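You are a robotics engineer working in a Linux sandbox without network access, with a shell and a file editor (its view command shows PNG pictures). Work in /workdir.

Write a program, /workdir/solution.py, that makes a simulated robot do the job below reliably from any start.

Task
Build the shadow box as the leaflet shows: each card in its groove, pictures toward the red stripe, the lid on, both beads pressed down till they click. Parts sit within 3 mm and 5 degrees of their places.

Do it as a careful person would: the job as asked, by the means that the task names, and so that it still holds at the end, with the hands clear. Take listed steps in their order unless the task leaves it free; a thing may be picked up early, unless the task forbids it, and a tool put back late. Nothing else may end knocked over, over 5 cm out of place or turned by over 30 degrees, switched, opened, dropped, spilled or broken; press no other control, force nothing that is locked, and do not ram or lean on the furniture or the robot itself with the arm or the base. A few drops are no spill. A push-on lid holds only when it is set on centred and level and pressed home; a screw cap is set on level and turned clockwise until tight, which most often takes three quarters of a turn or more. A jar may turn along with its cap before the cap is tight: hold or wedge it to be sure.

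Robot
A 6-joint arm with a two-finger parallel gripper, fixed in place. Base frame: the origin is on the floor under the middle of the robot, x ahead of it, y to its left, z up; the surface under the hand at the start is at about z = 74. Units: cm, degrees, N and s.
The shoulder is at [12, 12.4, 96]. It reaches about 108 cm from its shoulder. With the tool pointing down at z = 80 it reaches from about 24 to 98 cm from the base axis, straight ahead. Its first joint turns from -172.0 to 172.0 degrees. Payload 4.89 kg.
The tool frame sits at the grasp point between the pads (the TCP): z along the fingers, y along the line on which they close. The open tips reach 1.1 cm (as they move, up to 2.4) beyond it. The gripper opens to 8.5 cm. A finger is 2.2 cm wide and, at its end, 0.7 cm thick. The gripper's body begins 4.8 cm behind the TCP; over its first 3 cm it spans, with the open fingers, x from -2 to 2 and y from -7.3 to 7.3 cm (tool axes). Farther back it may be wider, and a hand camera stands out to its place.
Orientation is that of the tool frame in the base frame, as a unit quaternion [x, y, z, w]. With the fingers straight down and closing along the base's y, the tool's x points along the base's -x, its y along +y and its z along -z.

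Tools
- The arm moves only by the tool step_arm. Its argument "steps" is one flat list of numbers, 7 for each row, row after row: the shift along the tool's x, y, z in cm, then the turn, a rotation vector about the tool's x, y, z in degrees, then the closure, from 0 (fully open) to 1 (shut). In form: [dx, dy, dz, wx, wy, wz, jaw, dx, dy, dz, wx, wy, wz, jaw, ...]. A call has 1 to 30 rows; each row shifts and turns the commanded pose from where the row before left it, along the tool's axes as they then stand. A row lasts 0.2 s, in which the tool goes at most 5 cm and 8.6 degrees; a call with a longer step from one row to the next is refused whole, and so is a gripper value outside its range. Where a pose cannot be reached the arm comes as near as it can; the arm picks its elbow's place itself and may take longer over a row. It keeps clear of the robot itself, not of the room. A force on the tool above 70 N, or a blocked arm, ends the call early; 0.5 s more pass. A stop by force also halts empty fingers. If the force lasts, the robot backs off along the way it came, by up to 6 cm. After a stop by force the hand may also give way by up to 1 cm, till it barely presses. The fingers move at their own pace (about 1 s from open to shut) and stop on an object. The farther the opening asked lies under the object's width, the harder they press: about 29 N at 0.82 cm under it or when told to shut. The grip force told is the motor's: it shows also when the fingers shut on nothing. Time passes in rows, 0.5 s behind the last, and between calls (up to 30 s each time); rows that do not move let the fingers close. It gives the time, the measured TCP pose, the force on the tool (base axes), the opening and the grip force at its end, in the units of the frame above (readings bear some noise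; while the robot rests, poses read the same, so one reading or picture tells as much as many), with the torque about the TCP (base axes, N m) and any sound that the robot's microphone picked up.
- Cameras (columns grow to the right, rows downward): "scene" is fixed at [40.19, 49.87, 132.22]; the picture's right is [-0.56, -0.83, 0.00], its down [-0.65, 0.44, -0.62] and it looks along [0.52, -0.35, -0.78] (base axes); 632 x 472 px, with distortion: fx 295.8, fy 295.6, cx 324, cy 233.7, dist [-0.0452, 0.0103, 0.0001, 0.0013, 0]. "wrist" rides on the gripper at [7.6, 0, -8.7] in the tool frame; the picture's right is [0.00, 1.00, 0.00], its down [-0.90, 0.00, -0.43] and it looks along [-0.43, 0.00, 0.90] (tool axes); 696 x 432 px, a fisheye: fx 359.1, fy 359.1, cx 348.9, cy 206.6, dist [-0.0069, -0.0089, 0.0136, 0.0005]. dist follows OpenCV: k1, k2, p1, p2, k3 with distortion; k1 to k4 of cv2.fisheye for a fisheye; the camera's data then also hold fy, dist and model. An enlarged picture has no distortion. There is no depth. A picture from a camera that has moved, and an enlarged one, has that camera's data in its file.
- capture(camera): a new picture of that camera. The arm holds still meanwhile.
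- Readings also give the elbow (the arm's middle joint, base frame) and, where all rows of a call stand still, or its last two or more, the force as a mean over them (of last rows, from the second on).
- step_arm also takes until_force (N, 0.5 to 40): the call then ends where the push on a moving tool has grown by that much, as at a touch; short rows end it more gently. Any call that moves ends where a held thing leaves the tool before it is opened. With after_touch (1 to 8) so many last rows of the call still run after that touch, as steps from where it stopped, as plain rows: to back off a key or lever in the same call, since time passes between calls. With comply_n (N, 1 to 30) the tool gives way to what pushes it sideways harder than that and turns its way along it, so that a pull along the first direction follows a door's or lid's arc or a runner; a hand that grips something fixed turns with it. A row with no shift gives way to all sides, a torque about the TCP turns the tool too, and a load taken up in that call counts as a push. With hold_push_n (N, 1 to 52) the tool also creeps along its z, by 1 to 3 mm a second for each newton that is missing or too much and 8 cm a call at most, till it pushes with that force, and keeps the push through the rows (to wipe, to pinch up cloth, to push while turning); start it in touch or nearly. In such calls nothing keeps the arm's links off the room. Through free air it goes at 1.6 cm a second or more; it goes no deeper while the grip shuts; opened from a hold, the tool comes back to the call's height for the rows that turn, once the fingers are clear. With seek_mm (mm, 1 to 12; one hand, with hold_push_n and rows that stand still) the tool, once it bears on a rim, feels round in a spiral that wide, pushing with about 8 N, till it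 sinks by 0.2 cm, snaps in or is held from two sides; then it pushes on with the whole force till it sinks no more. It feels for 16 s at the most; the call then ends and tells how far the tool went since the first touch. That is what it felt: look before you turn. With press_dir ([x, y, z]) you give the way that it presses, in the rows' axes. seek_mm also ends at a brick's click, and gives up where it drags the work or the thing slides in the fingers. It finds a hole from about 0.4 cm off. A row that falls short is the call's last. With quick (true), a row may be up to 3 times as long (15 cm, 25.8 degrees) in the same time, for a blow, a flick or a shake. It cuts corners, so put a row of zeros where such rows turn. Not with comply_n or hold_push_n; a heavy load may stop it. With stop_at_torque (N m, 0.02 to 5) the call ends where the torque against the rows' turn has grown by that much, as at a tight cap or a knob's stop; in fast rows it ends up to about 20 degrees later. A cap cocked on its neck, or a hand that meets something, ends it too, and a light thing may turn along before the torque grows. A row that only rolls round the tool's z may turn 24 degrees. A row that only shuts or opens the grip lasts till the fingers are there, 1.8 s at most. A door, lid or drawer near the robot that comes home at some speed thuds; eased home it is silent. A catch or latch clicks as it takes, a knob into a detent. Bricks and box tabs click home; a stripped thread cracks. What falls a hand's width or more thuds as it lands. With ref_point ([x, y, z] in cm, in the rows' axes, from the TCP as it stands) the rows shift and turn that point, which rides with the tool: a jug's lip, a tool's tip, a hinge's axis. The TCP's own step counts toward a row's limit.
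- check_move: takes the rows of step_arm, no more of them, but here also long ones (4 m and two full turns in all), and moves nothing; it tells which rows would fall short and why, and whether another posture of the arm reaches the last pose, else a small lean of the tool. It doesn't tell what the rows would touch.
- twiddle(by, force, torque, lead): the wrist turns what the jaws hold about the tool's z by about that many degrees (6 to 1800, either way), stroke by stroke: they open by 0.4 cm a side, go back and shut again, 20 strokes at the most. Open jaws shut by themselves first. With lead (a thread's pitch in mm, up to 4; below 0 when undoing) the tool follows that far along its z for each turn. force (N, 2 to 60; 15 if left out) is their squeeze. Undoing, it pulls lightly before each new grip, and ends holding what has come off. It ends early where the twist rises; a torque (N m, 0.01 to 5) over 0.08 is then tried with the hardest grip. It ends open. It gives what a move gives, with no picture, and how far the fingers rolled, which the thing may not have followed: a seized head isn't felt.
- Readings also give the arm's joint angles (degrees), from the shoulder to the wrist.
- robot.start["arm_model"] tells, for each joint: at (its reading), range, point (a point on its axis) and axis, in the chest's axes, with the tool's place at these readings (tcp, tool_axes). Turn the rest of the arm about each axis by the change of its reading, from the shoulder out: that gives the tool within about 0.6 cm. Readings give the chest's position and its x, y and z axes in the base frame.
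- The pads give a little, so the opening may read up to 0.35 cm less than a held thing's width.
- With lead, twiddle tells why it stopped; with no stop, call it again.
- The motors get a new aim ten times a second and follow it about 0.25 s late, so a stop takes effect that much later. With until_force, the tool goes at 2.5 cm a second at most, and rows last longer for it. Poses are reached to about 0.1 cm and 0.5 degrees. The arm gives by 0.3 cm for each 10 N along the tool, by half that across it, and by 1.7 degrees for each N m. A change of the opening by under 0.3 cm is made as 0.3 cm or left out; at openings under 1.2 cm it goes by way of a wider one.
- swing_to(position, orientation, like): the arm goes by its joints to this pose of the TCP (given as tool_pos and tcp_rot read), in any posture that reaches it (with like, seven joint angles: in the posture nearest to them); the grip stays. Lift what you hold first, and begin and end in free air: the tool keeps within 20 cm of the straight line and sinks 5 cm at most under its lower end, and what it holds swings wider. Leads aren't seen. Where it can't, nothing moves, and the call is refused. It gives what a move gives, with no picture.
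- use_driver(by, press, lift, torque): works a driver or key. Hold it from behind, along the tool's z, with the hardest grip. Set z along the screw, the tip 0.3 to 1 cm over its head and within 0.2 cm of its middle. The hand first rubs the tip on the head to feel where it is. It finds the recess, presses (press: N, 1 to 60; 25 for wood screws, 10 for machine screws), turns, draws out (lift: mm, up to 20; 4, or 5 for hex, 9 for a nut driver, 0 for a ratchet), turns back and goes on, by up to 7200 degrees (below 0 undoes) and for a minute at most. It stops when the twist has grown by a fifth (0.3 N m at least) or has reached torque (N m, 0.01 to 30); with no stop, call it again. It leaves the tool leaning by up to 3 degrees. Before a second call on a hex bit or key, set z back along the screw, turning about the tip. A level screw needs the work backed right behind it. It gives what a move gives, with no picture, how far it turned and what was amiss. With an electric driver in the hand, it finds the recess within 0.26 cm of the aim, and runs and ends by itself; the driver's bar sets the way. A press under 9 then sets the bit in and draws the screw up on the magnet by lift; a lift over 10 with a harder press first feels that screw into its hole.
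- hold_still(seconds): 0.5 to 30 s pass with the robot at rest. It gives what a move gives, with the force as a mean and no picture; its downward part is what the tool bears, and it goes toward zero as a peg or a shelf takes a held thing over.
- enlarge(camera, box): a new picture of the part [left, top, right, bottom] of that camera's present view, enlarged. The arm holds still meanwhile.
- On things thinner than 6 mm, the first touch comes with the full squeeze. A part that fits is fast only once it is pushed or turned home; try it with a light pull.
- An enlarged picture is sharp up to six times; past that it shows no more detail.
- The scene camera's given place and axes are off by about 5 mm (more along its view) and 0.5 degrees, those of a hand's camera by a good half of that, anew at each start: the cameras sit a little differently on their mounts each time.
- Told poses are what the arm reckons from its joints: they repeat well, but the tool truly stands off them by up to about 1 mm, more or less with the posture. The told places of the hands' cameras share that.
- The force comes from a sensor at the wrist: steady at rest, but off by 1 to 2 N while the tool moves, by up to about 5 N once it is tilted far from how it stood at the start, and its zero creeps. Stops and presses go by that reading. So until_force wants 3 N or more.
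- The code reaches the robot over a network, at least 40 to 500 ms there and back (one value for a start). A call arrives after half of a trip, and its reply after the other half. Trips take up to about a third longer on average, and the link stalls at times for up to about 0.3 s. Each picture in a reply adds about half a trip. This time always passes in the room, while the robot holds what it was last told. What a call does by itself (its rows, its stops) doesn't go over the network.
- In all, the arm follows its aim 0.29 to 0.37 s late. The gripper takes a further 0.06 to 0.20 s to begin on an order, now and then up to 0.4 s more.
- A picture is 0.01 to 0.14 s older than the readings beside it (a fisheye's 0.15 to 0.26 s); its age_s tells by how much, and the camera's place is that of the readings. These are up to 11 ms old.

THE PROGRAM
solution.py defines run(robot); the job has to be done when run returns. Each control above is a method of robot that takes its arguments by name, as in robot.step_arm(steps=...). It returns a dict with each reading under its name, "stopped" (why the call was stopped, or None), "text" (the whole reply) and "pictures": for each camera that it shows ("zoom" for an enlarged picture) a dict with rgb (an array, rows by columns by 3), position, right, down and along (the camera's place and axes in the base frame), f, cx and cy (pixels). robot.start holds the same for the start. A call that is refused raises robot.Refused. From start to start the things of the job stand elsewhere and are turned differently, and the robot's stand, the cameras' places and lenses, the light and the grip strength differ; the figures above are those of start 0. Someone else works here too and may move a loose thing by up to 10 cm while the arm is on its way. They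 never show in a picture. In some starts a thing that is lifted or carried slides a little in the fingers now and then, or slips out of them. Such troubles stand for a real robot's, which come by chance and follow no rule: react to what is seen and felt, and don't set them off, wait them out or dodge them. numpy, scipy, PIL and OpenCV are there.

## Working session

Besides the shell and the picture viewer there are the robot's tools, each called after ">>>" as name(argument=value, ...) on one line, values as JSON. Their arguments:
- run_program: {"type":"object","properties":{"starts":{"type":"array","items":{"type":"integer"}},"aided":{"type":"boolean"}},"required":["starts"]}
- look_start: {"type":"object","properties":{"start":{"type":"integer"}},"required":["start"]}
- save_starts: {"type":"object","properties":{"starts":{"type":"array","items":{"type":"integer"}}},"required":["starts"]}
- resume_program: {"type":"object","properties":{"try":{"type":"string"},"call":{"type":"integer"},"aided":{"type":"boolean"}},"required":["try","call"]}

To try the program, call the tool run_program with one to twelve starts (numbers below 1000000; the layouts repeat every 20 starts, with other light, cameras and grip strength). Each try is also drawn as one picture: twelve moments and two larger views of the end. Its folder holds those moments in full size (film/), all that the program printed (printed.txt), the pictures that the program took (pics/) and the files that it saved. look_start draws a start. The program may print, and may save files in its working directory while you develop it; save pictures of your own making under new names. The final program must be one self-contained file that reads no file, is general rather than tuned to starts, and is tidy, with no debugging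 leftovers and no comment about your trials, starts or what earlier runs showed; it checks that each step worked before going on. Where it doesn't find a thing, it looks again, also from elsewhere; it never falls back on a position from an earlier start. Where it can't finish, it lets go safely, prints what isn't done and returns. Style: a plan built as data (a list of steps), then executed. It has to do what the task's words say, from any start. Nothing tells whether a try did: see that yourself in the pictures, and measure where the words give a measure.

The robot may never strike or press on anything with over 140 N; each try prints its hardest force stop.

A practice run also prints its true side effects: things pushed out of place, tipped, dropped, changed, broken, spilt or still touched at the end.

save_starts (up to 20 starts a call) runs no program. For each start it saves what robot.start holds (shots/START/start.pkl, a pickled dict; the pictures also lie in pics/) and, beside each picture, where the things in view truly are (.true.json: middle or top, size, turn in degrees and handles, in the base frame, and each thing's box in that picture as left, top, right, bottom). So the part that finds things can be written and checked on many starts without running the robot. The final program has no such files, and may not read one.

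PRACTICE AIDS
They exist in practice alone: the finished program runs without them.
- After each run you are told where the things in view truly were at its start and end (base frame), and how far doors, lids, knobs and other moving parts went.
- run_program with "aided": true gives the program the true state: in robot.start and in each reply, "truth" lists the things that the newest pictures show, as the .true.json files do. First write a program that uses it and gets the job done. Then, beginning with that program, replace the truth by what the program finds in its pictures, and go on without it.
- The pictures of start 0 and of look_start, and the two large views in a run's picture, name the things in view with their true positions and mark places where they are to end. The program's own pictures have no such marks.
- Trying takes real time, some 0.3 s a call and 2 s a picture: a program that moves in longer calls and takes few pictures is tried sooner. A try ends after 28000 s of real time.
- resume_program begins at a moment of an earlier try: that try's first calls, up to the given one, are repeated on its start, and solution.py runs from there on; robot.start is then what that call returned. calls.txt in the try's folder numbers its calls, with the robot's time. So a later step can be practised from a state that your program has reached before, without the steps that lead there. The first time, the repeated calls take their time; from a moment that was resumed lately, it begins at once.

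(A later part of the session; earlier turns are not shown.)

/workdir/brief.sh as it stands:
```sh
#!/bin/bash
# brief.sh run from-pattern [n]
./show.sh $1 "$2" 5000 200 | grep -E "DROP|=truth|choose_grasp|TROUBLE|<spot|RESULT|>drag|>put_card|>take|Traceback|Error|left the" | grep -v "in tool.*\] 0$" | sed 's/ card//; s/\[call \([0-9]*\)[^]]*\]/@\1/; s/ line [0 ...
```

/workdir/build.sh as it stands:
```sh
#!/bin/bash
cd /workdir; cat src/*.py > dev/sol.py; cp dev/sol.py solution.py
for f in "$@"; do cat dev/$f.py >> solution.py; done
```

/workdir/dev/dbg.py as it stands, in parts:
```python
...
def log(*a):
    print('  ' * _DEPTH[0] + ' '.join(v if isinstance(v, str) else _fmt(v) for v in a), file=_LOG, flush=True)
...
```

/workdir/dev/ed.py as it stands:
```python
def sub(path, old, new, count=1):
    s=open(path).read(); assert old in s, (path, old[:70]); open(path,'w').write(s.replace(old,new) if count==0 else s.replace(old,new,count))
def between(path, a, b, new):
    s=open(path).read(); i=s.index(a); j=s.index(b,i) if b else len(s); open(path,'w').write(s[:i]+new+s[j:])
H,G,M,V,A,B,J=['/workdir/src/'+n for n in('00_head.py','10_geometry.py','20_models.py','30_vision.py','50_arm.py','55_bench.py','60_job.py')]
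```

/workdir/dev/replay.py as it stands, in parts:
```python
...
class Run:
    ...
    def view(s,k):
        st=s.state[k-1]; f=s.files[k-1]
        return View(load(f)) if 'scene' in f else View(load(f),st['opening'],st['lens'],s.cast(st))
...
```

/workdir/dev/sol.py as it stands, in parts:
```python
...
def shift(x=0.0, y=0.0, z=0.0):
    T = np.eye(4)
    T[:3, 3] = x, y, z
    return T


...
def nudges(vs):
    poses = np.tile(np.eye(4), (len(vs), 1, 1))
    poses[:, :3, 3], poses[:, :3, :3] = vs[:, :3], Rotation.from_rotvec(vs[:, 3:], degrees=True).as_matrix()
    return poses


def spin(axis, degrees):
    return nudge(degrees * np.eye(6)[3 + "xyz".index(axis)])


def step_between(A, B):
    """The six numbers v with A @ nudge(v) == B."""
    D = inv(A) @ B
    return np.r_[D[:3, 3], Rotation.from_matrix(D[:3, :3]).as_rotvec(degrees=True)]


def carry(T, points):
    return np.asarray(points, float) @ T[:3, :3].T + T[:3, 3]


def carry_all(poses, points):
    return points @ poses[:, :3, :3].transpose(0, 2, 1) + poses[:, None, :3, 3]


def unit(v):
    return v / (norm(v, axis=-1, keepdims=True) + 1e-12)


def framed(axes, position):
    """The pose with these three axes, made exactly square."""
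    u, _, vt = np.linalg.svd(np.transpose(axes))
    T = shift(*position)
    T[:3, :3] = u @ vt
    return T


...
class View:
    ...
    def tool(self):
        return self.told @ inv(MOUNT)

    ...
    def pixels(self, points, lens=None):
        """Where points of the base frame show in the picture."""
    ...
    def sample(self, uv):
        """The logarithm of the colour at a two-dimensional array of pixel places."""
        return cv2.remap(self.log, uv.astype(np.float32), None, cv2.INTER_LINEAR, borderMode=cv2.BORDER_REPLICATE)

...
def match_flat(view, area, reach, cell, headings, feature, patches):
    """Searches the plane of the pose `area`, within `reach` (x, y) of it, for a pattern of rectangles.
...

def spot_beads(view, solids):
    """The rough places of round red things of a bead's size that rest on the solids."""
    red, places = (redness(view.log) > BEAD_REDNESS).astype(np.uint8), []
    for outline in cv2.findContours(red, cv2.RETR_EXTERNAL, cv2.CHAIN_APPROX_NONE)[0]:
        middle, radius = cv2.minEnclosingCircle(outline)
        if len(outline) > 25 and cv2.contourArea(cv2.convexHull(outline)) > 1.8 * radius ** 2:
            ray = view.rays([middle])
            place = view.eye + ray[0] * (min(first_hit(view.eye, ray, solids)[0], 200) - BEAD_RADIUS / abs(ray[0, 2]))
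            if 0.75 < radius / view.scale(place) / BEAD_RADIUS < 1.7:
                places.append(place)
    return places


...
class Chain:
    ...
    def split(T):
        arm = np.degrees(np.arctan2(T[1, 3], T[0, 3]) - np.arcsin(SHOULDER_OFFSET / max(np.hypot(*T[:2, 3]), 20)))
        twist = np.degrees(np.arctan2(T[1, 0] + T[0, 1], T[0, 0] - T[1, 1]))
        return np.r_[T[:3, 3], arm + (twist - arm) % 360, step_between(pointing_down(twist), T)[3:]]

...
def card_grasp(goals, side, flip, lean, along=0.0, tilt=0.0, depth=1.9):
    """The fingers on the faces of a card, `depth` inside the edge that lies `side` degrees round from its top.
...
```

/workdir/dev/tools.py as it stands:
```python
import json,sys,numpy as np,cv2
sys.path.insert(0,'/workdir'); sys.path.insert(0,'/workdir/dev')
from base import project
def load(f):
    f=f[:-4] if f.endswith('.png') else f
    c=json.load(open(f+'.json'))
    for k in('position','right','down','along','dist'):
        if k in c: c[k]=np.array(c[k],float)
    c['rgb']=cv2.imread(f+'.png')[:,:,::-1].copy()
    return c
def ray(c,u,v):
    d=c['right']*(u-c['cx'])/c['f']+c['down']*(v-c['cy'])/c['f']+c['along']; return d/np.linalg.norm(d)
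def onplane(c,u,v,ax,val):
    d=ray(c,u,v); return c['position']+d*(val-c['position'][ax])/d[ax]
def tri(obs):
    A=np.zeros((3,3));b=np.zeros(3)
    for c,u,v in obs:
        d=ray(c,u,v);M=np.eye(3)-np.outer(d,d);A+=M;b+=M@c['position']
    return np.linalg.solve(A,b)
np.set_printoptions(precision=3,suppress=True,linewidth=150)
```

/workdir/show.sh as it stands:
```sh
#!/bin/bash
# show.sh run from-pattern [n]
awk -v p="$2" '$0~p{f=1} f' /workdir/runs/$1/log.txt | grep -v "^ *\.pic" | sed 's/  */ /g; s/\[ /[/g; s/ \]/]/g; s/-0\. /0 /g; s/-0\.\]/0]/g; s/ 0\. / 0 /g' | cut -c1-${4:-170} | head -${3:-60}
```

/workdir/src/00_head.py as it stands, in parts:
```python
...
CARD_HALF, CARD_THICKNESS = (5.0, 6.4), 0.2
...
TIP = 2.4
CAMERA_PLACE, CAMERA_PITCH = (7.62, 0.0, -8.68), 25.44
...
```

```bash
cd /workdir && ./brief.sh 018_start6 'DROP yellow' 60
```

```text
DROP yellow sunset 13 16 <[4.9 -0.08 19.32] r[0.4 -89.7 0.2]>
!!TROUBLE forced drop @55
=truth yellow sunse [13.55 14.73 1.07] -81.00 110
=truth red end bead [10.25 15.13 1.07] -145.00 0
<spot_card True <[13.43 14.72 1.03] r[0.7 20.5 9.3]> 12s
<choose_grasp (G[-4. 6.7 1.57]z[0 -0.64 -0.77]x[-1. 0 0], <[11.5 26.5 6.4] r[69.3 69.3 69.3]>)
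>take yellow sunset @79
>put_card_in_stand yellow sunset @87
=truth yellow sunse [11.56 26.72 11.17] 105.00 89
=truth yellow sunse [11.66 26.87 6.47] 0.00 90
<spot_card True <[11.5 26.93 6.43] r[69.1 69.4 69.4]> 12s
<choose_grasp (G[5.27 1.01 -1.14]z[-0.74 -0.42 0.52]x[0.35 -0.91 -0.24], <[11.5 29. 5.] r[0 -90. 0]>) 25s
>take yellow sunset @121
!!TROUBLE it is caught @136
=truth yellow sunse [11.94 26.82 6.47] -89.00 90
=truth red town car [3.04 21.01 5.07] -90.00 0
=truth blue river c [-6.05 17.99 5.07] -90.00 0
=truth red end bead [10.55 15.02 1.07] -146.00 0
=truth red end bead [-2.06 24.4 1.07] 150.00 0
=truth grooved case [0.38 0 6.77] -90.00 0
=truth shadow box p [3.38 0.01 0.67] -90.00 0
<spot_card True <[11.41 26.88 6.47] r[68.2 70.9 70.5]> 20s
<choose_grasp (G[5.27 3.01 -1.14]z[-0.74 -0.42 0.52]x[0.35 -0.91 -0.24], <[11.5 29. 5.] r[127.3 0 127.3]>) 23s
>take yellow sunset @158
!!TROUBLE it is caught @170
=truth yellow sunse [11.65 26.71 6.47] -178.00 90
=truth purple hill [11.77 -17.99 5.07] -90.00 0
=truth green tree c [2.77 -18.06 5.07] -90.00 0
=truth blue river c [-6.19 17.98 5.07] -90.00 0
=truth cream arch c [-6.23 -18.02 5.07] -90.00 0
<spot_card True <[11.41 26.78 6.45] r[68.4 70.8 70.8]> 21s
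<choose_grasp (G[4.88 1.7 -0.87]z[-0.58 -0.71 0.41]x[0.58 -0.71 -0.41], <[11.5 29. 5.] r[127.3 0 127.3]>) 31s
>take yellow sunset @192
!!TROUBLE it is caught @207
=truth yellow sunse [11.91 26.68 6.47] 1.00 90
=truth red town car [2.96 20.99 5.07] -91.00 0
=truth blue river c [-6.01 18.01 5.07] -91.00 0
=truth red end bead [10.52 15.06 1.07] -146.00 0
=truth red end bead [-2.07 24.44 1.07] 150.00 0
=truth grooved case [0.46 -0.03 6.77] -91.00 0
=truth shadow box p [3.46 -0.01 0.67] -91.00 0
<spot_card True <[2.54 21.02 5.07] r[-0.2 90.1 0.]> 24s
<choose_grasp (G[-1.01 7.33 -1.17]z[0.42 -0.85 0.31]x[-0.91 -0.4 0.14], <[11.5 26.5 6.4] r[69.3 69.3 69.3]>)
>take yellow sunset @229
>put_card_in_stand yellow sunset @240
=truth yellow sunse [11.32 26.85 6.47] -179.00 90
=truth red town car [11.22 26.45 11.37] 179.00 90
=truth red end bead [9.88 15.13 1.07] -146.00 0
=truth red end bead [-2.75 24.35 1.07] 150.00 0
=truth yellow sunse [11.42 26.85 6.47] 177.00 90
=truth red town car [11.32 26.55 11.37] 174.00 90
=truth yellow sunse [11.77 26.77 6.47] 180.00 90
=truth red town car [11.58 26.47 11.27] -154.00 90
=truth red town car [11.58 26.56 11.27] 158.00 90
=truth grooved case [0.1 -0.01 6.77] -90.00 0
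!!TROUBLE it doesn't go into its place @291
>put_card_in_stand yellow sunset @292
=truth yellow sunse [11.49 21.85 6.47] 0.00 90
=truth red town car [11.66 27.45 10.77] 87.00 80
=truth red town car [11.67 27.33 10.77] 88.00 81
```

```bash
cd /workdir && ./show.sh 018_start2 'call 346' 22 | cut -c1-150; echo; ./brief.sh 018_start9 'DROP red' 48
```

```text
 >take red town card [call 346 t=808.7]
 ~fit_pose CARD (<[2.52 20.61 5.03] r[-0.1 -90. -0.1]>, 0.92) d [0.01 0.02 0.02 -0.06 0.06 0.]
 =truth red town car [0.74 -0.36 19.17] -90.00 4 in tool [0.52 -0.04 5.56]
 ~fit_pose CASE (<[-0.08 -0.08 0.] r[0. 0 0]>, 0.73) d [-0.01 -0.02 0 0 0. -0.01]
 #365 stopped in row 19 touch [0.7 -1.1 2.6] w 0.20 <[0.91 -0.1 16.49] r[-0.1 -90.3 0.3]>
 #366 stopped in row 4: touch [0.8 -0.8 2.9] w 0.20 <[0.91 -0.08 16.49] r[-0.1 -90.3 0.3]>
 =truth red town car [0.84 -0.56 19.17] -90.00 4 in tool [0.43 -0.03 5.56]
 ~fit_pose CASE (<[-0.08 -0.08 0.] r[0. 0 0]>, 0.72) d [-0.01 0 0 0 0. 0]
 #374 stopped in row 20 touch [1.1 -1.4 2.1] w 0.20 <[0.8 0.18 16.49] r[-0.5 -90.3 -0.1]>
 #375 stopped in row 4: touch [1.3 -1.6 2.1] w 0.20 <[0.81 0.21 16.48] r[-0.4 -90.3 -0.2]>
 ~fit_pose CASE (<[-0.06 -0.08 0.] r[0. 0 0]>, 0.73) d [0.03 -0.01 0 0 0. 0.01]
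 #384 stopped in row 19 touch [0.5 -0.6 1.8] w 0.20 <[0.92 -0.33 16.51] r[0. -89.9 0.2]>
 #385 stopped in row 4: touch [0.4 -1.2 2.1] w 0.20 <[0.92 -0.31 16.49] r[0. -89.9 0.2]>
 !!TROUBLE it doesn't go into its place [call 386] line 1161
>put_card_in_stand red town card [call 387 t=888.9]
 =truth red town car [2.56 20.53 9.67] -90.00 4 in tool [0.43 0 5.62]
 ~fit_pose BOARD_WITH_STANDS (<[0.02 -0.09 0.] r[0. 0 0]>, 0.69) d [0.02 -0.09 0 0. 0 -0.04]
 #396 stopped in row 30 touch [0.7 -1.3 1.5] w 0.20 <[2.51 20.86 6.28] r[-0.3 -90. -0.1]>
 #397 stopped in row 4: touch [0.9 -0.9 1.7] w 0.20 <[2.51 20.86 6.28] r[-0.3 -90. -0.1]>
>insert_card red town card 2 [call 399 t=911.3]
 >search red town card [call 399 t=911.3]
 =truth red town car [2.52 20.12 5.07] -90.00 0

DROP red town 18 18 <[0.99 -0.11 19.14] r[-0.1 -89.7 -0.4]>
!!TROUBLE forced drop @315
=truth red town car [1.13 -0.19 6.66] -135.00 0
<spot_card False None 43s
<spot_card False None 22s
<spot_card False None 28s
<spot_card False None 26s
<spot_card False None 25s
<spot_card False None 14s
<spot_card False None 20s
<spot_card True <[20.68 -25.67 5.26] r[10.9 105. -1.6]> 23s
<choose_grasp None
>drag_card red town @423
!!TROUBLE there is no way to take it @423
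<spot_card True <[21.98 -8.72 6.21] r[4.8 101.6 -4.1]> 32s
!!TROUBLE it isn't where it was @444
<spot_card False None 42s
<spot_card False None 25s
<spot_card False None 25s
<spot_card False None 29s
<spot_card False None 30s
<spot_card True <[21.06 -27.08 7.08] r[-75.5 87.4 -56.7]> 19s
!!TROUBLE it isn't where it was @525
<spot_card True <[22. -9.03 6.07] r[4.8 101.5 -4.]> 30s
!!TROUBLE it isn't where it was @546
<spot_card True <[20.38 -6.16 6.07] r[3.8 81.2 -4.7]> 33s
<choose_grasp (G[-4.8 1.7 0.]z[0.71 -0.71 0]x[-0.71 -0.71 0.], <[11.5 -15.5 6.4] r[69.3 69.3 69.3]>)
>take red town @567
!!TROUBLE the fingers missed it @579
<spot_card False None 28s
<spot_card False None 31s
<spot_card False None 28s
<spot_card True <[21.18 -21. 5.51] r[5.3 111.4 -1.3]> 25s
<choose_grasp None
>drag_card red town @637
!!TROUBLE there is no way to take it @637
<spot_card False None 39s
<spot_card True <[20.6 -24.63 5.85] r[5.1 111. -3.9]> 34s
<choose_grasp None
>drag_card red town @670
!!TROUBLE there is no way to take it @670
RESULT red town False
<choose_grasp (G[5.43 0.58 0.]z[-0.97 -0.24 0]x[-0.24 0.97 0], <[-0.89 -0.01 6.6] r[0. -90. 0.]>)
>take green tree @670
DROP green tree 12 17 <[-0.86 0 21.47] r[-0.2 -89.8 0]>
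!!TROUBLE forced drop @684
=truth green tree c [7.1 -22.14 1.66] 129.00 90
<spot_card True <[7.03 -22.04 1.58] r[10.2 -12.1 -95.6]> 23s
```

```bash
cd /workdir && ./brief.sh 018_start10 'DROP green' 75 | grep -v "end bead\|grooved\|shadow box\|slotted"; for s in 2 6 9 10; do ./brief.sh 018_start$s DROP 2000 | awk '/^DROP/{name=$2; printf "\n%s",$0; f=1; next} f&&/=truth/&&$2==name{printf " => %s",substr($0,19); f=0} f&&/RESULT/{f=0}' | sed 's/ r\[[^]]*\]>//'; done
```

```text
DROP green tree 7 17 <[1.64 -12.72 21.69] r[0.2 -89.2 0.1]>
!!TROUBLE forced drop @263
=truth green tree c [-1.86 -17.77 4.32] -90.00 67
=truth cream arch c [-6.56 -17.79 5.02] -90.00 2
<spot_card True <[-1.91 -18.02 4.39] r[0.2 -156.5 -0.2]> 16s
<choose_grasp (G[1.01 -6.77 -0.96]z[-0.42 0.85 0.31]x[0.91 0.4 0.14], <[2.5 -15.5 6.4] r[-69.3 -69.3 69.3]>) 3s
>take green tree @287
>put_card_in_stand green tree @298
=truth green tree c [2.49 -16.24 11.42] 91.00 97 in tool [1.29 0.03 7.01]
=truth green tree c [2.49 -16.95 6.42] -1.00 90
<spot_card True <[2.52 -17.1 6.32] r[-69. -69.1 69.3]> 28s
<choose_grasp (G[3.7 -6.2 0]z[-0.71 0.71 0.]x[-0.71 -0.71 0.], <[2.5 -18. 5.] r[0 -90. 0]>)
>take green tree @333
>put_card_in_stand green tree @344
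=truth green tree c [2.5 -17.84 9.72] -90.00 0 in tool [-1.81 0.06 7.06]
=truth green tree c [2.52 -17.92 5.02] -90.00 0
<spot_card True <[2.51 -18.07 5.02] r[-0.1 -90. 0.2]> 12s
<choose_grasp (G[5.43 0.58 0.]z[-0.97 -0.24 0]x[-0.24 0.97 0], <[-0.94 0.05 6.6] r[0. -90. 0.]>)
>take green tree @369
=truth green tree c [-0.95 0.07 18.02] -90.00 2 in tool [0.93 -0.06 6.61]
!!TROUBLE it doesn't go into its place @390
>put_card_in_stand green tree @391
=truth green tree c [2.53 -18.01 7.92] -90.00 1 in tool [1.15 0.04 7.27]
=truth green tree c [2.49 -17.86 7.92] -90.00 0 in tool [1.24 0.01 7.26]
=truth green tree c [2.41 -17.85 8.32] -90.00 1 in tool [1.08 0.01 6.82]
!!TROUBLE it doesn't go into its place @458
=truth green tree c [2.5 -17.87 5.02] -90.00 0
<spot_card True <[2.52 -17.98 4.98] r[0. -90. 0]> 38s
<choose_grasp (G[5.43 0.58 0.]z[-0.97 -0.24 0]x[-0.24 0.97 0], <[-0.92 0.05 6.6] r[0. -90. 0.]>)
>take green tree @474
=truth green tree c [-0.96 0.06 18.92] -90.00 2 in tool [0.75 -0.05 5.63]
=truth green tree c [-1.06 0.06 18.22] -91.00 3 in tool [0.94 -0.04 6.32]
=truth green tree c [-0.86 0.07 18.32] -90.00 3 in tool [0.87 -0.01 6.3]
!!TROUBLE it doesn't go into its place @535
>put_card_in_stand green tree @536
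=truth green tree c [2.43 -18.12 8.52] -90.00 4 in tool [0.86 -0.04 6.68]
=truth green tree c [2.48 -18.45 5.02] -90.00 0
<spot_card True <[2.53 -18.58 4.96] r[0.1 -90. 0.1]> 13s
<choose_grasp (G[5.43 0.58 0.]z[-0.97 -0.24 0]x[-0.24 0.97 0], <[-0.94 0.07 6.6] r[0 -90. 0]>)
>take green tree @561
=truth green tree c [-0.95 0.27 19.12] -90.00 0 in tool [0.86 0.01 5.47]
=truth green tree c [-0.95 0.27 6.62] -90.00 0
RESULT green tree True
<choose_grasp (G[5.43 0.58 0.]z[-0.97 -0.24 0]x[-0.24 0.97 0], <[-2.84 0.05 6.6] r[0 -90. 0]>)
>take blue river @586
DROP blue river 17 17 <[-2.97 -0.02 19.08] r[-0.2 -89.8 -0.4]>
!!TROUBLE forced drop @600
=truth blue river c [-2.75 0.26 6.62] -90.00 0
<spot_card False None 29s
<spot_card False None 41s
<spot_card False None 31s
<spot_card False None 35s
<spot_card False None 17s
<spot_card True <[1.99 -3.65 2.84] r[21.3 5.7 -177.3]> 21s
<choose_grasp (G[-5.82 0 1.53]z[0.82 0 -0.57]x[0 -1. 0], <[2.5 -18. 5.] r[-127.3 0 127.3]>)
>take blue river @685
!!TROUBLE the fingers missed it @697
<spot_card False None 34s
<spot_card False None 34s
<spot_card False None 21s
<spot_card True <[21.24 -6.98 6.88] r[-115.2 3.7 -113.6]> 24s
!!TROUBLE it isn't where it was @755
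<spot_card False None 37s
<spot_card False None 28s
<spot_card False None 29s
<spot_card True <[21.37 -6.87 6.78] r[-115.9 3.7 -112.9]> 30s
!!TROUBLE it isn't where it was @812
<spot_card False None 30s
<spot_card False None 26s
<spot_card False None 30s
<spot_card True <[22.21 -6.89 6.09] r[3. 95.2 27.1]> 32s
!!TROUBLE it isn't where it was @869
<spot_card True <[24.5 -1.62 5.87] r[-1.4 110.7 0.3]> 34s
<choose_grasp None
>drag_card blue river @890

DROP yellow sunset 6 16 <[9.49 20.28 18.12] => e [4.76 -0.01 19.37] -90.00 0 in tool [0.77 0.01 5.36]
DROP purple hill 11 17 <[4.03 -2.57 21.61] =>  [7.8 -14.22 4.57] -96.00 27
DROP red town 6 18 <[2.46 18.42 21.64] => r [0.94 -0.36 19.27] -90.00 1 in tool [0.55 0 5.55]
DROP green tree 12 17 <[-1.09 -0.11 21.56] => c [-2.98 -21.84 5.27] 0.00 90
DROP blue river 5 17 <[-6.48 17.91 21.59] => c [-6.29 16.98 5.07] -90.00 0
DROP cream arch 3 17 <[-6.71 -18.15 18.14] => c [-4.71 -0.07 19.27] -90.00 0 in tool [0.8 0.01 5.4]
DROP yellow sunset 13 16 <[4.9 -0.08 19.32] => e [13.55 14.73 1.07] -81.00 110
DROP purple hill 12 17 <[2.69 0.15 21.54] =>  [7.22 -11.08 5.07] -90.00 9
DROP red town 4 17 <[11.65 -18.07 19.83]
DROP green tree 17 17 <[-0.94 -0.04 19.23] => c [-0.73 -0.07 6.67] -91.00 0
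DROP blue river 9 17 <[-4.52 7.76 21.64] => c [-0.99 18.08 2.57] -90.00 90
DROP yellow sunset 7 16 <[8.66 17.46 18.23] => e [4.66 -0.1 19.25] -135.00 0 in tool [0.79 -0.08 5.32]
DROP purple hill 12 17 <[2.77 0.06 21.47] =>  [7.46 -12.55 4.95] -136.00 14
DROP red town 18 18 <[0.99 -0.11 19.14] => r [1.13 -0.19 6.66] -135.00 0
DROP green tree 12 17 <[-0.86 0 21.47] => c [7.1 -22.14 1.66] 129.00 90
DROP blue river 7 17 <[-5.3 12.79 21.64] => c [-6.41 18.13 5.06] -135.00 0
DROP cream arch 6 17 <[-6.21 -15.46 21.52] => c [-6.4 -20.06 6.16] -136.00 11
DROP yellow sunset 8 16 <[8.28 14.59 18.51] => e [11.49 28.91 5.02] -90.00 0
DROP purple hill 9 17 <[6.67 -7.67 21.54] =>  [7.16 -17.8 4.42] -90.00 66
DROP red town 5 18 <[2.61 21.08 21.55] => r [2.53 20.68 5.02] -90.00 0
DROP green tree 7 17 <[1.64 -12.72 21.69] => c [-1.86 -17.77 4.32] -90.00 67
DROP blue river 17 17 <[-2.97 -0.02 19.08] => c [-2.75 0.26 6.62] -90.00 0
DROP cream arch 3 16 <[-6.43 -17.91 19.52] => c [-4.53 0.15 19.03] -91.00 0 in tool [0.81 0.02 5.45]
```

```bash
cd /workdir && ./show.sh 018_start10 'call 369' 28 | cut -c1-150; echo ...; ./show.sh 018_start10 'call 474' 30 | cut -c1-150; sed -n '370,392p' runs/018_start10/calls.txt | tr '\n' ';'
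```

```text
 >take green tree card [call 369 t=823.6]
 ~fit_pose CARD (<[2.56 -18.03 5.02] r[0 -90.2 0.3]>, 0.91) d [0.01 0.04 -0.06 0.08 -0.13 0]
 =truth green tree c [-0.95 0.07 18.02] -90.00 2 in tool [0.93 -0.06 6.61]
 ~fit_pose CASE (<[0.03 0.06 0.] r[0 0 0.]>, 0.67) d [0.02 0 0. 0 0 0]
 #388 stopped in row 10 touch [1.3 1.5 -0.3] w 0.18 <[-0.99 0.14 17.66] r[-0.1 -90.1 0.2]>
 #389 stopped in row 4: touch [1.6 0.9 -0.8] w 0.18 <[-0.98 0.2 17.61] r[0 -90.1 0.1]>
 !!TROUBLE it doesn't go into its place [call 390] line 1161
>put_card_in_stand green tree card [call 391 t=874.0]
 =truth green tree c [2.53 -18.01 7.92] -90.00 1 in tool [1.15 0.04 7.27]
 ~fit_pose BOARD_WITH_STANDS (<[0.04 0.05 0.] r[0 0 0.]>, 0.62) d [0.04 0.05 0 0 0 0.01]
 #400 stopped in row 24 touch [1. 1.1 -0.8] w 0.18 <[2.54 -18.14 6.93] r[0. -90. -0.1]>
 #401 stopped in row 4: touch [1.8 1.2 -0.9] w 0.18 <[2.54 -18.14 6.93] r[0. -90. -0.1]>
 =truth green tree c [2.49 -17.86 7.92] -90.00 0 in tool [1.24 0.01 7.26]
 ~fit_pose BOARD_WITH_STANDS (<[-0.01 -0.01 0.] r[0 0 0.]>, 0.62) d [-0.01 -0.01 0 0 0 0.01]
 #410 stopped in row 23 touch [1.4 0.6 -1.4] w 0.18 <[2.53 -17.95 6.96] r[0.1 -89.9 0.7]>
 #411 stopped in row 4: touch [1.1 0.8 -1.1] w 0.18 <[2.55 -17.96 6.95] r[0.1 -89.9 0.7]>
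 ~fit_pose BOARD_WITH_STANDS (<[-0.01 0 0.] r[0 0 0]>, 0.63) d [-0.01 0 0. 0 0 0]
 #420 stopped in row 24 touch [1.5 1. -1.] w 0.18 <[2.56 -18.17 6.92] r[0. -90. -0.3]>
 #421 stopped in row 4: touch [1.3 0.8 -0.7] w 0.18 <[2.57 -18.16 6.92] r[0 -89.9 -0.4]>
 ~fit_pose BOARD_WITH_STANDS (<[0.02 0.01 0.] r[0 0 0]>, 0.65) d [0.02 0.01 0 0 0 0]
 #428 stopped in row 21 touch [0.9 0.7 -1.7] w 0.18 <[2.7 -18.09 7.2] r[0.3 -90.1 0.2]>
 #429 stopped in row 4: touch [1.3 1.4 -2.] w 0.18 <[2.7 -18.09 7.17] r[0.3 -90.1 0.2]>
 ~fit_pose BOARD_WITH_STANDS (<[-0.01 -0.02 0.] r[0 0 0]>, 0.65) d [-0.01 -0.02 0 0 0 0]
 #438 stopped in row 5: touch [1.7 1. -0.9] w 0.18 <[2.29 -17.88 8.9] r[-0.4 -90.1 0.1]>
 #439 stopped in row 4: touch [1.4 0.5 -0.7] w 0.18 <[2.31 -17.77 8.88] r[-0.4 -90. 0.2]>
 =truth green tree c [2.41 -17.85 8.32] -90.00 1 in tool [1.08 0.01 6.82]
 ~fit_pose BOARD_WITH_STANDS (<[0.01 0.01 0.] r[0 0 0.]>, 0.63) d [0.01 0.01 0 0 0 0.01]
 #448 stopped in row 4: touch [1.4 0.7 -0.1] w 0.18 <[2.7 -17.87 8.9] r[-0.1 -89.8 0.4]>
...
 >take green tree card [call 474 t=1000.9]
 ~fit_pose CARD (<[2.52 -17.93 5.] r[0. -90. 0.]>, 0.94) d [0.02 0.05 0 0. 0.02 0.01]
 =truth green tree c [-0.96 0.06 18.92] -90.00 2 in tool [0.75 -0.05 5.63]
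 ~fit_pose CASE (<[0.02 0.04 0.] r[0 0 0.1]>, 0.66) d [-0.01 -0.01 0 0 0 0]
 #493 stopped in row 11 touch [1.4 0.8 -1.4] w 0.18 <[-0.92 0.07 17.39] r[-0.1 -90.3 0.5]>
 #494 stopped in row 5: touch [1.8 0.8 -0.6] w 0.18 <[-0.9 0.11 17.35] r[-0.2 -90.2 0.5]>
 =truth green tree c [-1.06 0.06 18.22] -91.00 3 in tool [0.94 -0.04 6.32]
 ~fit_pose CASE (<[0.04 0.04 0.] r[0 0 0.1]>, 0.68) d [0.02 0 0 0 0 0.01]
 #502 stopped in row 6: touch [1.7 0.6 -1.6] w 0.18 <[-0.83 0.27 14.01] r[0.2 -89.8 0]>
 #503 stopped in row 3: touch [1.4 0.2 -3.] w 0.18 <[-0.89 0.26 13.72] r[0.4 -89.8 0.1]>
 #504 stopped in row 2: touch [1.9 -0.8 -3.4] w 0.18 <[-0.87 0.24 13.6] r[0.3 -89.8 0.1]>
 =truth green tree c [-0.86 0.07 18.32] -90.00 3 in tool [0.87 -0.01 6.3]
 ~fit_pose CASE (<[-0.01 0.06 0.] r[0 0 0]>, 0.68) d [-0.05 0.02 0 0 0 -0.1]
 #513 stopped in row 12 touch [1.2 0.8 -1.3] w 0.18 <[-0.86 -0.15 17.4] r[-0.2 -90. -0.1]>
 #514 stopped in row 5: touch [1.3 0.8 -1.1] w 0.18 <[-0.84 -0.12 17.35] r[-0.4 -90.1 0.1]>
 ~fit_pose CASE (<[0.01 0.05 0.] r[0 0 0]>, 0.66) d [0.02 -0.01 0 0 0 0.01]
 #523 stopped in row 12 touch [1.8 0.5 -0.7] w 0.18 <[-0.72 0.15 17.32] r[0.1 -89.8 0.3]>
 #524 stopped in row 4: touch [1.8 0.6 -0.5] w 0.18 <[-0.72 0.17 17.29] r[0. -89.8 0.4]>
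 ~fit_pose CASE (<[0.01 0.07 0.] r[0 0 0]>, 0.66) d [0. 0.01 0 0 0 -0.01]
 #533 stopped in row 15 touch [1.5 0.7 -1.] w 0.18 <[-1.1 0.03 17.25] r[0.1 -90.3 -0.6]>
 #534 stopped in row 4: touch [1.6 0.5 -1.3] w 0.18 <[-1.11 0.08 17.17] r[-0.2 -90.3 -0.4]>
 !!TROUBLE it doesn't go into its place [call 535] line 1161
>put_card_in_stand green tree card [call 536 t=1126.9]
 =truth green tree c [2.43 -18.12 8.52] -90.00 4 in tool [0.86 -0.04 6.68]
 ~fit_pose BOARD_WITH_STANDS (<[0.03 0.03 0.] r[0 0 0.]>, 0.64) d [0.03 0.03 0 0 0 0.05]
 #545 stopped in row 26 touch [1.8 1. -1.] w 0.18 <[2.48 -18.08 6.73] r[0. -90.3 0.1]>
 #546 stopped in row 4: touch [1.6 0.6 -0.7] w 0.18 <[2.52 -18.11 6.7] r[0. -90.3 0.1]>
>insert_card green tree card 3 [call 548 t=1149.8]
 >search green tree card [call 548 t=1149.8]
 =truth green tree c [2.48 -18.45 5.02] -90.00 0
370 839.1 s step_arm;371 842.7 s step_arm;372 844.0 s hold_still;373 844.3 s enlarge;374 845.6 s step_arm;375 846.7 s step_arm;376 847.9 s step_arm;377 849.0 s step_arm;378 851.7 s step_arm;379 853.6 s step_arm;380 855.7 s step_arm;381 860.1 s step_arm;382 861.4 s hold_still;383 861.7 s enlarge;384 863.2 s step_arm;385 864.3 s step_arm;386 865.4 s step_arm;387 866.5 s step_arm;388 869.3 s step_arm;389 871.0 s step_arm;390 872.5 s step_arm;391 874.0 s step_arm;392 878.1 s step_arm;
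```

```bash
cd /workdir/dev && cat > heldset.py <<'EOF'
from replay import *
import os
def samples(pattern):
    for d in sorted(glob.glob('/workdir/runs/'+pattern)):
        if not os.path.exists(d+'/state.pkl'): continue
        R=Run(d.split('/')[-1])
        for k,st in enumerate(R.state,1):
            if st['held'] and 'card' in st['held'][0] and st['truth']:
                t=[t for t in st['truth'] if t['name']==st['held'][0]]
                T=st['tool']@st['in_hand']
                if t and T[2,0]>0.99 and (inv(st['kit'])@T)[2,3]>16 and st['opening']>0.1 and abs(st['in_hand'][0,3])<1.5 and t[0]['tilt']<12:
                    yield R,k,st,t[0]
def true_motion(st,t):
    """slide down, lateral shift of the middle toward the camera, unsigned tilt"""
    T=st['tool']@st['in_hand']; d=carry(inv(T),t['centre']); s=np.sign(T[:3,1]@st['tool'][:3,0])
    return -d[0],s*d[1],t['tilt']
EOF
cat > t_tmp.py <<'EOF'
from heldset import *
ims=[];rng=np.random.default_rng(0)
S=list(samples('01[5-8]_start*')); print(len(S))
S=[s for s in S if abs(true_motion(s[2],s[3])[0])>0.3 or s[3]['tilt']>1 or rng.random()<0.14][:46]
for R,k,st,t in S:
    v=R.view(k); a=np.radians(np.linspace(8,-24,640)); y=np.radians(np.linspace(-1.7,1.7,38))
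    dirs=np.stack(np.broadcast_arrays(np.sin(a)[:,None],0*y[None],np.cos(a)[:,None]),-1)*10
    P=np.array(CAMERA_PLACE)+dirs; P[...,1]=10*y[None]
    uv=v.pixels(carry(v.tool,P)); im=cv2.remap(v.picture['rgb'][:,:,::-1],uv.astype(np.float32),None,cv2.INTER_LINEAR)
    im=cv2.convertScaleAbs(im,alpha=1.5)
    T=st['in_hand']; sg=np.sign(T[0,1])
    for x in (5,-5):
        c=carry(T,(x,sg*6.4,0))-CAMERA_PLACE; r=int((8-np.degrees(np.arctan2(c[0],c[2])))*20); im[max(r,0):r+2,:6]=(0,255,0)
    m=true_motion(st,t); top=np.zeros((42,38,3),np.uint8)
    for i,s in enumerate((f'{m[0]:.1f}',f'{m[1]:.1f}',f'{m[2]:.0f}')): cv2.putText(top,s,(1,12+13*i),0,0.42,(255,255,255))
    ims.append(np.pad(np.vstack([top,im]),((0,0),(0,3),(0,0))))
print(v.size,v.picture['f'])
cv2.imwrite('/tmp/a.png',np.hstack(ims))
EOF
python t_tmp.py
```

```text
224
[696 696] 626.9
```

View /tmp/a.png

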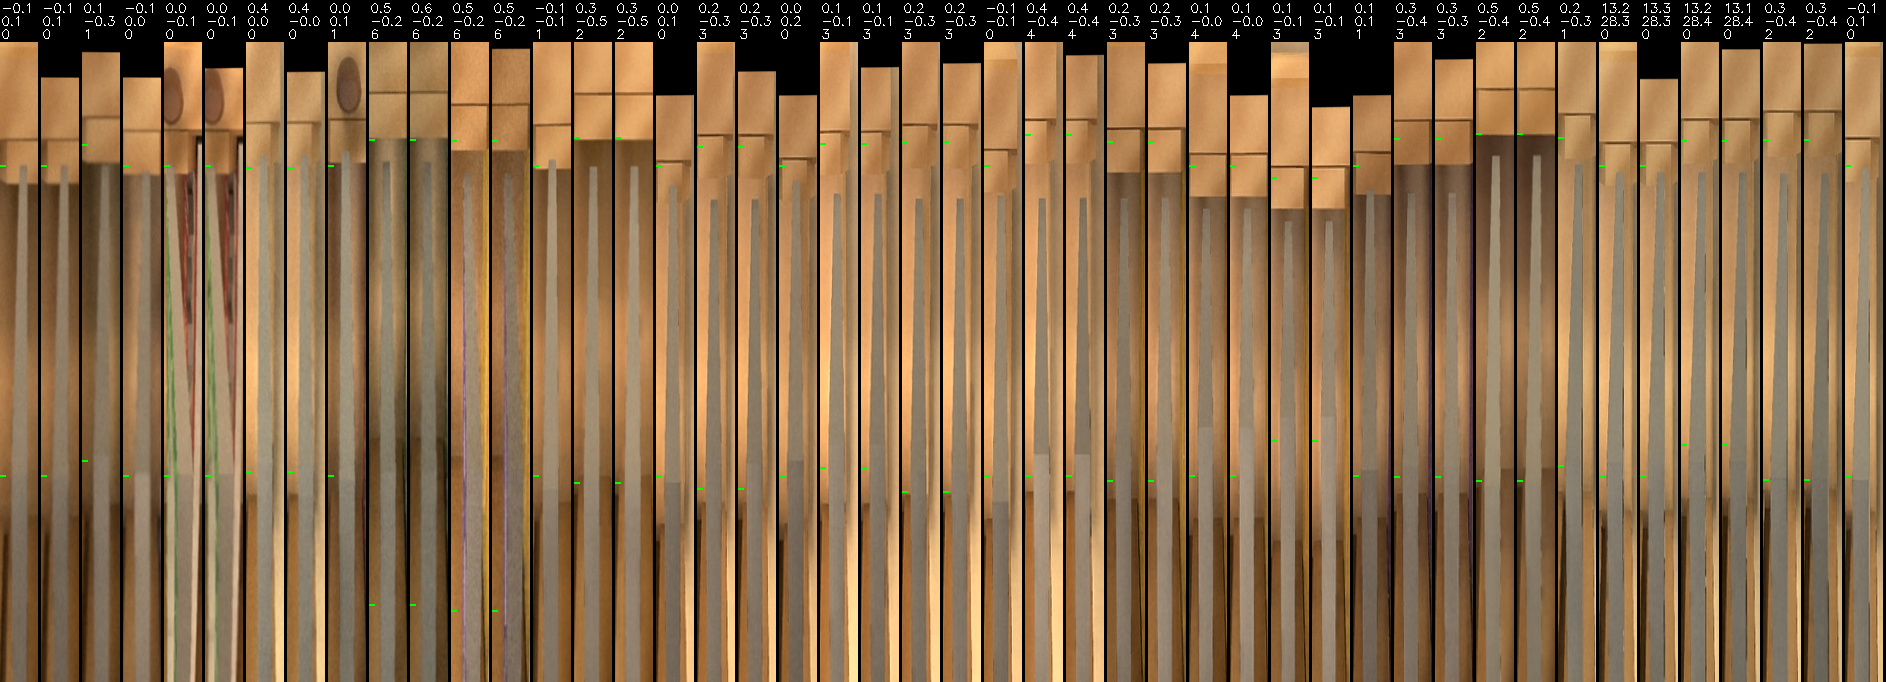

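```bash
cd /workdir && cat > /tmp/e.py <<'EOF'
from ed import *
sub(V,'def spot_beads','''def fit_held_card(view, pose):
    """The pose of a card that may have slid and turned in the fingers, and the support.

    Seen edge-on it is a strip, whose width tells how far off it is and whose end tells how far it has swung.
    """
    high, wide = CARD_HALF
    wide *= np.sign(carry(inv(pose), view.eye)[1])
    middles = np.vstack([np.linspace((high, 0.4 * wide, 0), (high, 0.9 * wide, 0), 40),
                         np.linspace((0.9 * high, wide, 0), (-0.9 * high, wide, 0), 40)])
    faces = np.array([[[0, 0, 0.5]], [[0, 0, -0.5]]]) * CARD_THICKNESS
    edges = np.vstack([*(middles + faces), np.linspace((-high, wide, -0.04), (-high, wide, 0.04), 12)])
    inner = np.vstack([middles, middles, edges[-12:] + (1, 0, 0)])
    grip = view.tool @ shift(z=TIP - 1)
    down, random, best = -grip[2, :3], np.random.default_rng(0), np.zeros((1, 5))

    def poses_of(xs):
        moves = np.c_[np.outer(xs[:, 0], down) + np.outer(xs[:, 1], (0, 1, 0)), xs[:, 2:]]
        return grip @ nudges(moves) @ inv(grip) @ pose

    for scale in 0.65 ** np.arange(8):
        xs = np.repeat(best, 3000 // len(best), axis=0) + random.normal(size=(3000, 5)) * (0.6, 0.06, 0.4, 3, 0.4) * scale
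        poses = poses_of(xs)
        uv = view.pixels(carry_all(poses, edges))
        inward = unit(view.pixels(carry_all(poses, inner)) - uv) * (1.5 + 2 * scale)
        contrast = np.tanh(norm(view.sample(uv + inward) - view.sample(uv - inward), axis=2) / 0.2)
        score = contrast.mean(1) - 0.001 * (xs[:, 0] ** 2 + (xs[:, 3] / 4) ** 2)
        best = xs[np.argsort(-score)[:60]]
    return poses_of(best[:1])[0], score.max()


def spot_beads''')
EOF
PYTHONPATH=dev:$PYTHONPATH python /tmp/e.py && ./build.sh dbg drops && cd dev && cat > t_held.py <<'EOF'
from heldset import *
import sys
from multiprocessing import Pool
NOM=[inv(card_grasp(None,0,f,l).hold) for f in (0,180) for l in (14,22,30)]
S=[]
for R,k,st,t in samples(sys.argv[1]):
    st=dict(st); st['in_hand']=min(NOM,key=lambda N:norm(step_between(N,st['in_hand'])[3:]))
    if norm(carry(inv(st['tool']@st['in_hand']),t['centre']))<3: S.append((R,k,st,t))
def f(i):
    R,k,st,t=S[i]; v=R.view(k); T=v.tool@st['in_hand']; P,sup=fit_held_card(v,T)
    s=np.sign(T[:3,1]@st['tool'][:3,0]); d=step_between(T,P); m=true_motion(st,t)
    return (*m,-d[0],s*d[1],s*d[5],sup)
rows=np.array(Pool(2).map(f,range(len(S))))
es,el,et=rows[:,3]-rows[:,0],rows[:,4]-rows[:,1],np.abs(rows[:,5])-rows[:,2]
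print(len(rows),'slide err',np.percentile(es,[1,5,25,50,75,95,99]),'\nlat err',np.percentile(el,[1,5,25,50,75,95,99]),'\ntilt err',np.percentile(et,[1,5,25,50,75,95,99]),'\nsupport',np.percentile(rows[:,6],[1,5,50,95]))
bad=np.argsort(-(np.abs(es-np.median(es))/2+np.abs(el)+np.abs(et)/8))[:10]
for i in bad: print(S[i][0].dir[-12:],S[i][1],rows[i])
EOF
time OMP_NUM_THREADS=1 python t_held.py '01[5-8]_start*'
```

```text
220 slide err [-1.22 -0.82 -0.63 -0.45 -0.16  0.43  0.9 ] 
lat err [-0.21 -0.16 -0.05  0.03  0.11  0.2   0.38] 
tilt err [-2.51 -1.92 -0.42  0.4   0.95  2.85  4.6 ] 
support [0.85 0.87 0.92 0.97]
s/017_start0 28 [ 0.04  0.04  1.   -1.14  0.41 -5.81  0.87]
s/015_start1 17 [-0.29 -0.05  0.    0.76 -0.21  2.94  0.98]
s/018_start2 121 [-0.02 -0.06  0.    0.39  0.27 -3.84  0.89]
s/015_start1 16 [-0.27 -0.06  0.    0.74 -0.2   2.85  0.97]
s/017_start0 31 [ 0.07  0.    0.   -0.11  0.33 -4.66  0.9 ]
/017_start17 32 [ 0.02 -0.03  0.   -0.53  0.35 -4.88  0.83]
s/017_start8 32 [-0.2  -0.13  0.    0.74 -0.13  1.88  0.93]
s/016_start6 75 [ 0.23 -0.69  1.   -0.09 -0.31  4.32  0.91]
s/016_start6 74 [ 0.23 -0.71  1.   -0.25 -0.29  4.06  0.93]
/017_start17 20 [-0.03 -0.15  0.   -0.45  0.23 -3.25  0.92]
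real	3m5.273s
user	4m45.362s
sys	0m11.384s
```

```bash
cd /workdir && cat > /tmp/e.py <<'EOF'
from ed import *
between(V,'def fit_held_card','def spot_beads','''def sight_held_card(view, pose):
    """The pose of a card that may have swung in the fingers, told by the far end of its grey edge, and the support."""
    high, wide = CARD_HALF
    grip = view.tool @ shift(z=TIP - 1)
    corner = carry(pose, (-high, wide * np.sign(carry(inv(pose), view.eye)[1]), 0))
    ray, across = unit(corner - view.eye), grip[:3, 1]
    area = framed([np.cross(across, ray), across, ray], corner)
    patches = [(-0.3, 0, -0.07, 0.07, 1), (0, 0.3, -0.07, 0.07, -0.7),
               (-0.3, 0, 0.16, 0.26, -0.15), (-0.3, 0, -0.26, -0.16, -0.15)]
    found, contrast = match_flat(view, area, (1.4, 0.25), 0.02, [0], lambda log: log[..., 2] - log[..., 0], patches)
    swing = (inv(area) @ found)[0, 3] / (np.cross(across, corner - grip[:3, 3]) @ area[:3, 0])
    return grip @ spin("y", np.degrees(swing)) @ inv(grip) @ pose, contrast


''')
EOF
PYTHONPATH=dev:$PYTHONPATH python /tmp/e.py && ./build.sh dbg drops && cd dev && sed -i 's/T=v.tool@st\[.in_hand.\]; P,sup=fit_held_card(v,T)/T=v.tool@st["in_hand"]; P,sup=sight_held_card(v,shift(z=-true_motion(st,t)[0])@T)/' t_held.py && time OMP_NUM_THREADS=1 python t_held.py '01[5-8]_start*' && cat > t_tmp.py <<'EOF'
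from heldset import *
NOM=[inv(card_grasp(None,0,f,l).hold) for f in (0,180) for l in (14,22,30)]
ims=[];rng=np.random.default_rng(0);S=[]
for R,k,st,t in samples('01[5-8]_start*'):
    st=dict(st); st['in_hand']=min(NOM,key=lambda N:norm(step_between(N,st['in_hand'])[3:]))
    m=true_motion(st,t)
    if m[0]<3 and (m[0]>0.35 or rng.random()<0.13): S.append((m,R,k,st))
S.sort(key=lambda s:s[0][0])
for m,R,k,st in S[-46:]:
    v=R.view(k); a=np.radians(np.linspace(-27,-45,360)); y=np.radians(np.linspace(-1.7,1.7,38))
    dirs=np.stack(np.broadcast_arrays(np.sin(a)[:,None],0*y[None],np.cos(a)[:,None]),-1)*10
    P=np.array(CAMERA_PLACE)+dirs; P[...,1]=10*y[None]
    uv=v.pixels(carry(v.tool,P)); im=cv2.remap(v.picture['rgb'][:,:,::-1],uv.astype(np.float32),None,cv2.INTER_LINEAR)
    im=cv2.convertScaleAbs(im,alpha=2); top=np.zeros((42,38,3),np.uint8)
    for i,s in enumerate((f'{m[0]:.1f}',f'{m[1]:.1f}',f'{m[2]:.0f}')): cv2.putText(top,s,(1,12+13*i),0,0.42,(255,255,255))
    ims.append(np.pad(np.vstack([top,im]),((0,0),(0,3),(0,0))))
cv2.imwrite('/tmp/a.png',np.hstack(ims))
EOF
python t_tmp.py
```

```text
220 slide err [-0.08 -0.02 -0.   -0.    0.    0.01  0.01] 
lat err [-0.21 -0.16 -0.08 -0.02  0.05  0.21  0.59] 
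tilt err [-2.2  -1.66 -0.41  0.16  0.46  1.48  3.33] 
support [0.2  0.21 0.31 0.39]
/017_start12 28 [ 0.23 -0.35  7.    0.24  0.21 -2.73  0.22]
s/018_start2 72 [ 0.05 -0.32  1.    0.06  0.26 -3.68  0.23]
/017_start13 19 [-0.04 -0.08  1.   -0.03  0.31 -4.44  0.23]
s/018_start2 80 [ 0.05 -0.43  4.    0.06  0.3  -4.12  0.23]
/017_start12 22 [-0.05  0.05  0.   -0.04  0.26 -3.73  0.24]
s/018_start2 79 [ 0.09 -0.35  4.    0.09  0.24 -3.37  0.21]
s/016_start6 74 [ 0.23 -0.71  1.    0.22 -0.13  1.75  0.21]
s/016_start6 75 [ 0.23 -0.69  1.    0.22 -0.13  1.75  0.21]
/018_start10 46 [ 0.58  0.1   0.    0.59  0.3  -3.66  0.23]
s/018_start2 81 [ 0.07 -0.33  4.    0.07  0.28 -3.82  0.23]
real	0m17.053s
user	0m20.566s
sys	0m1.144s
```

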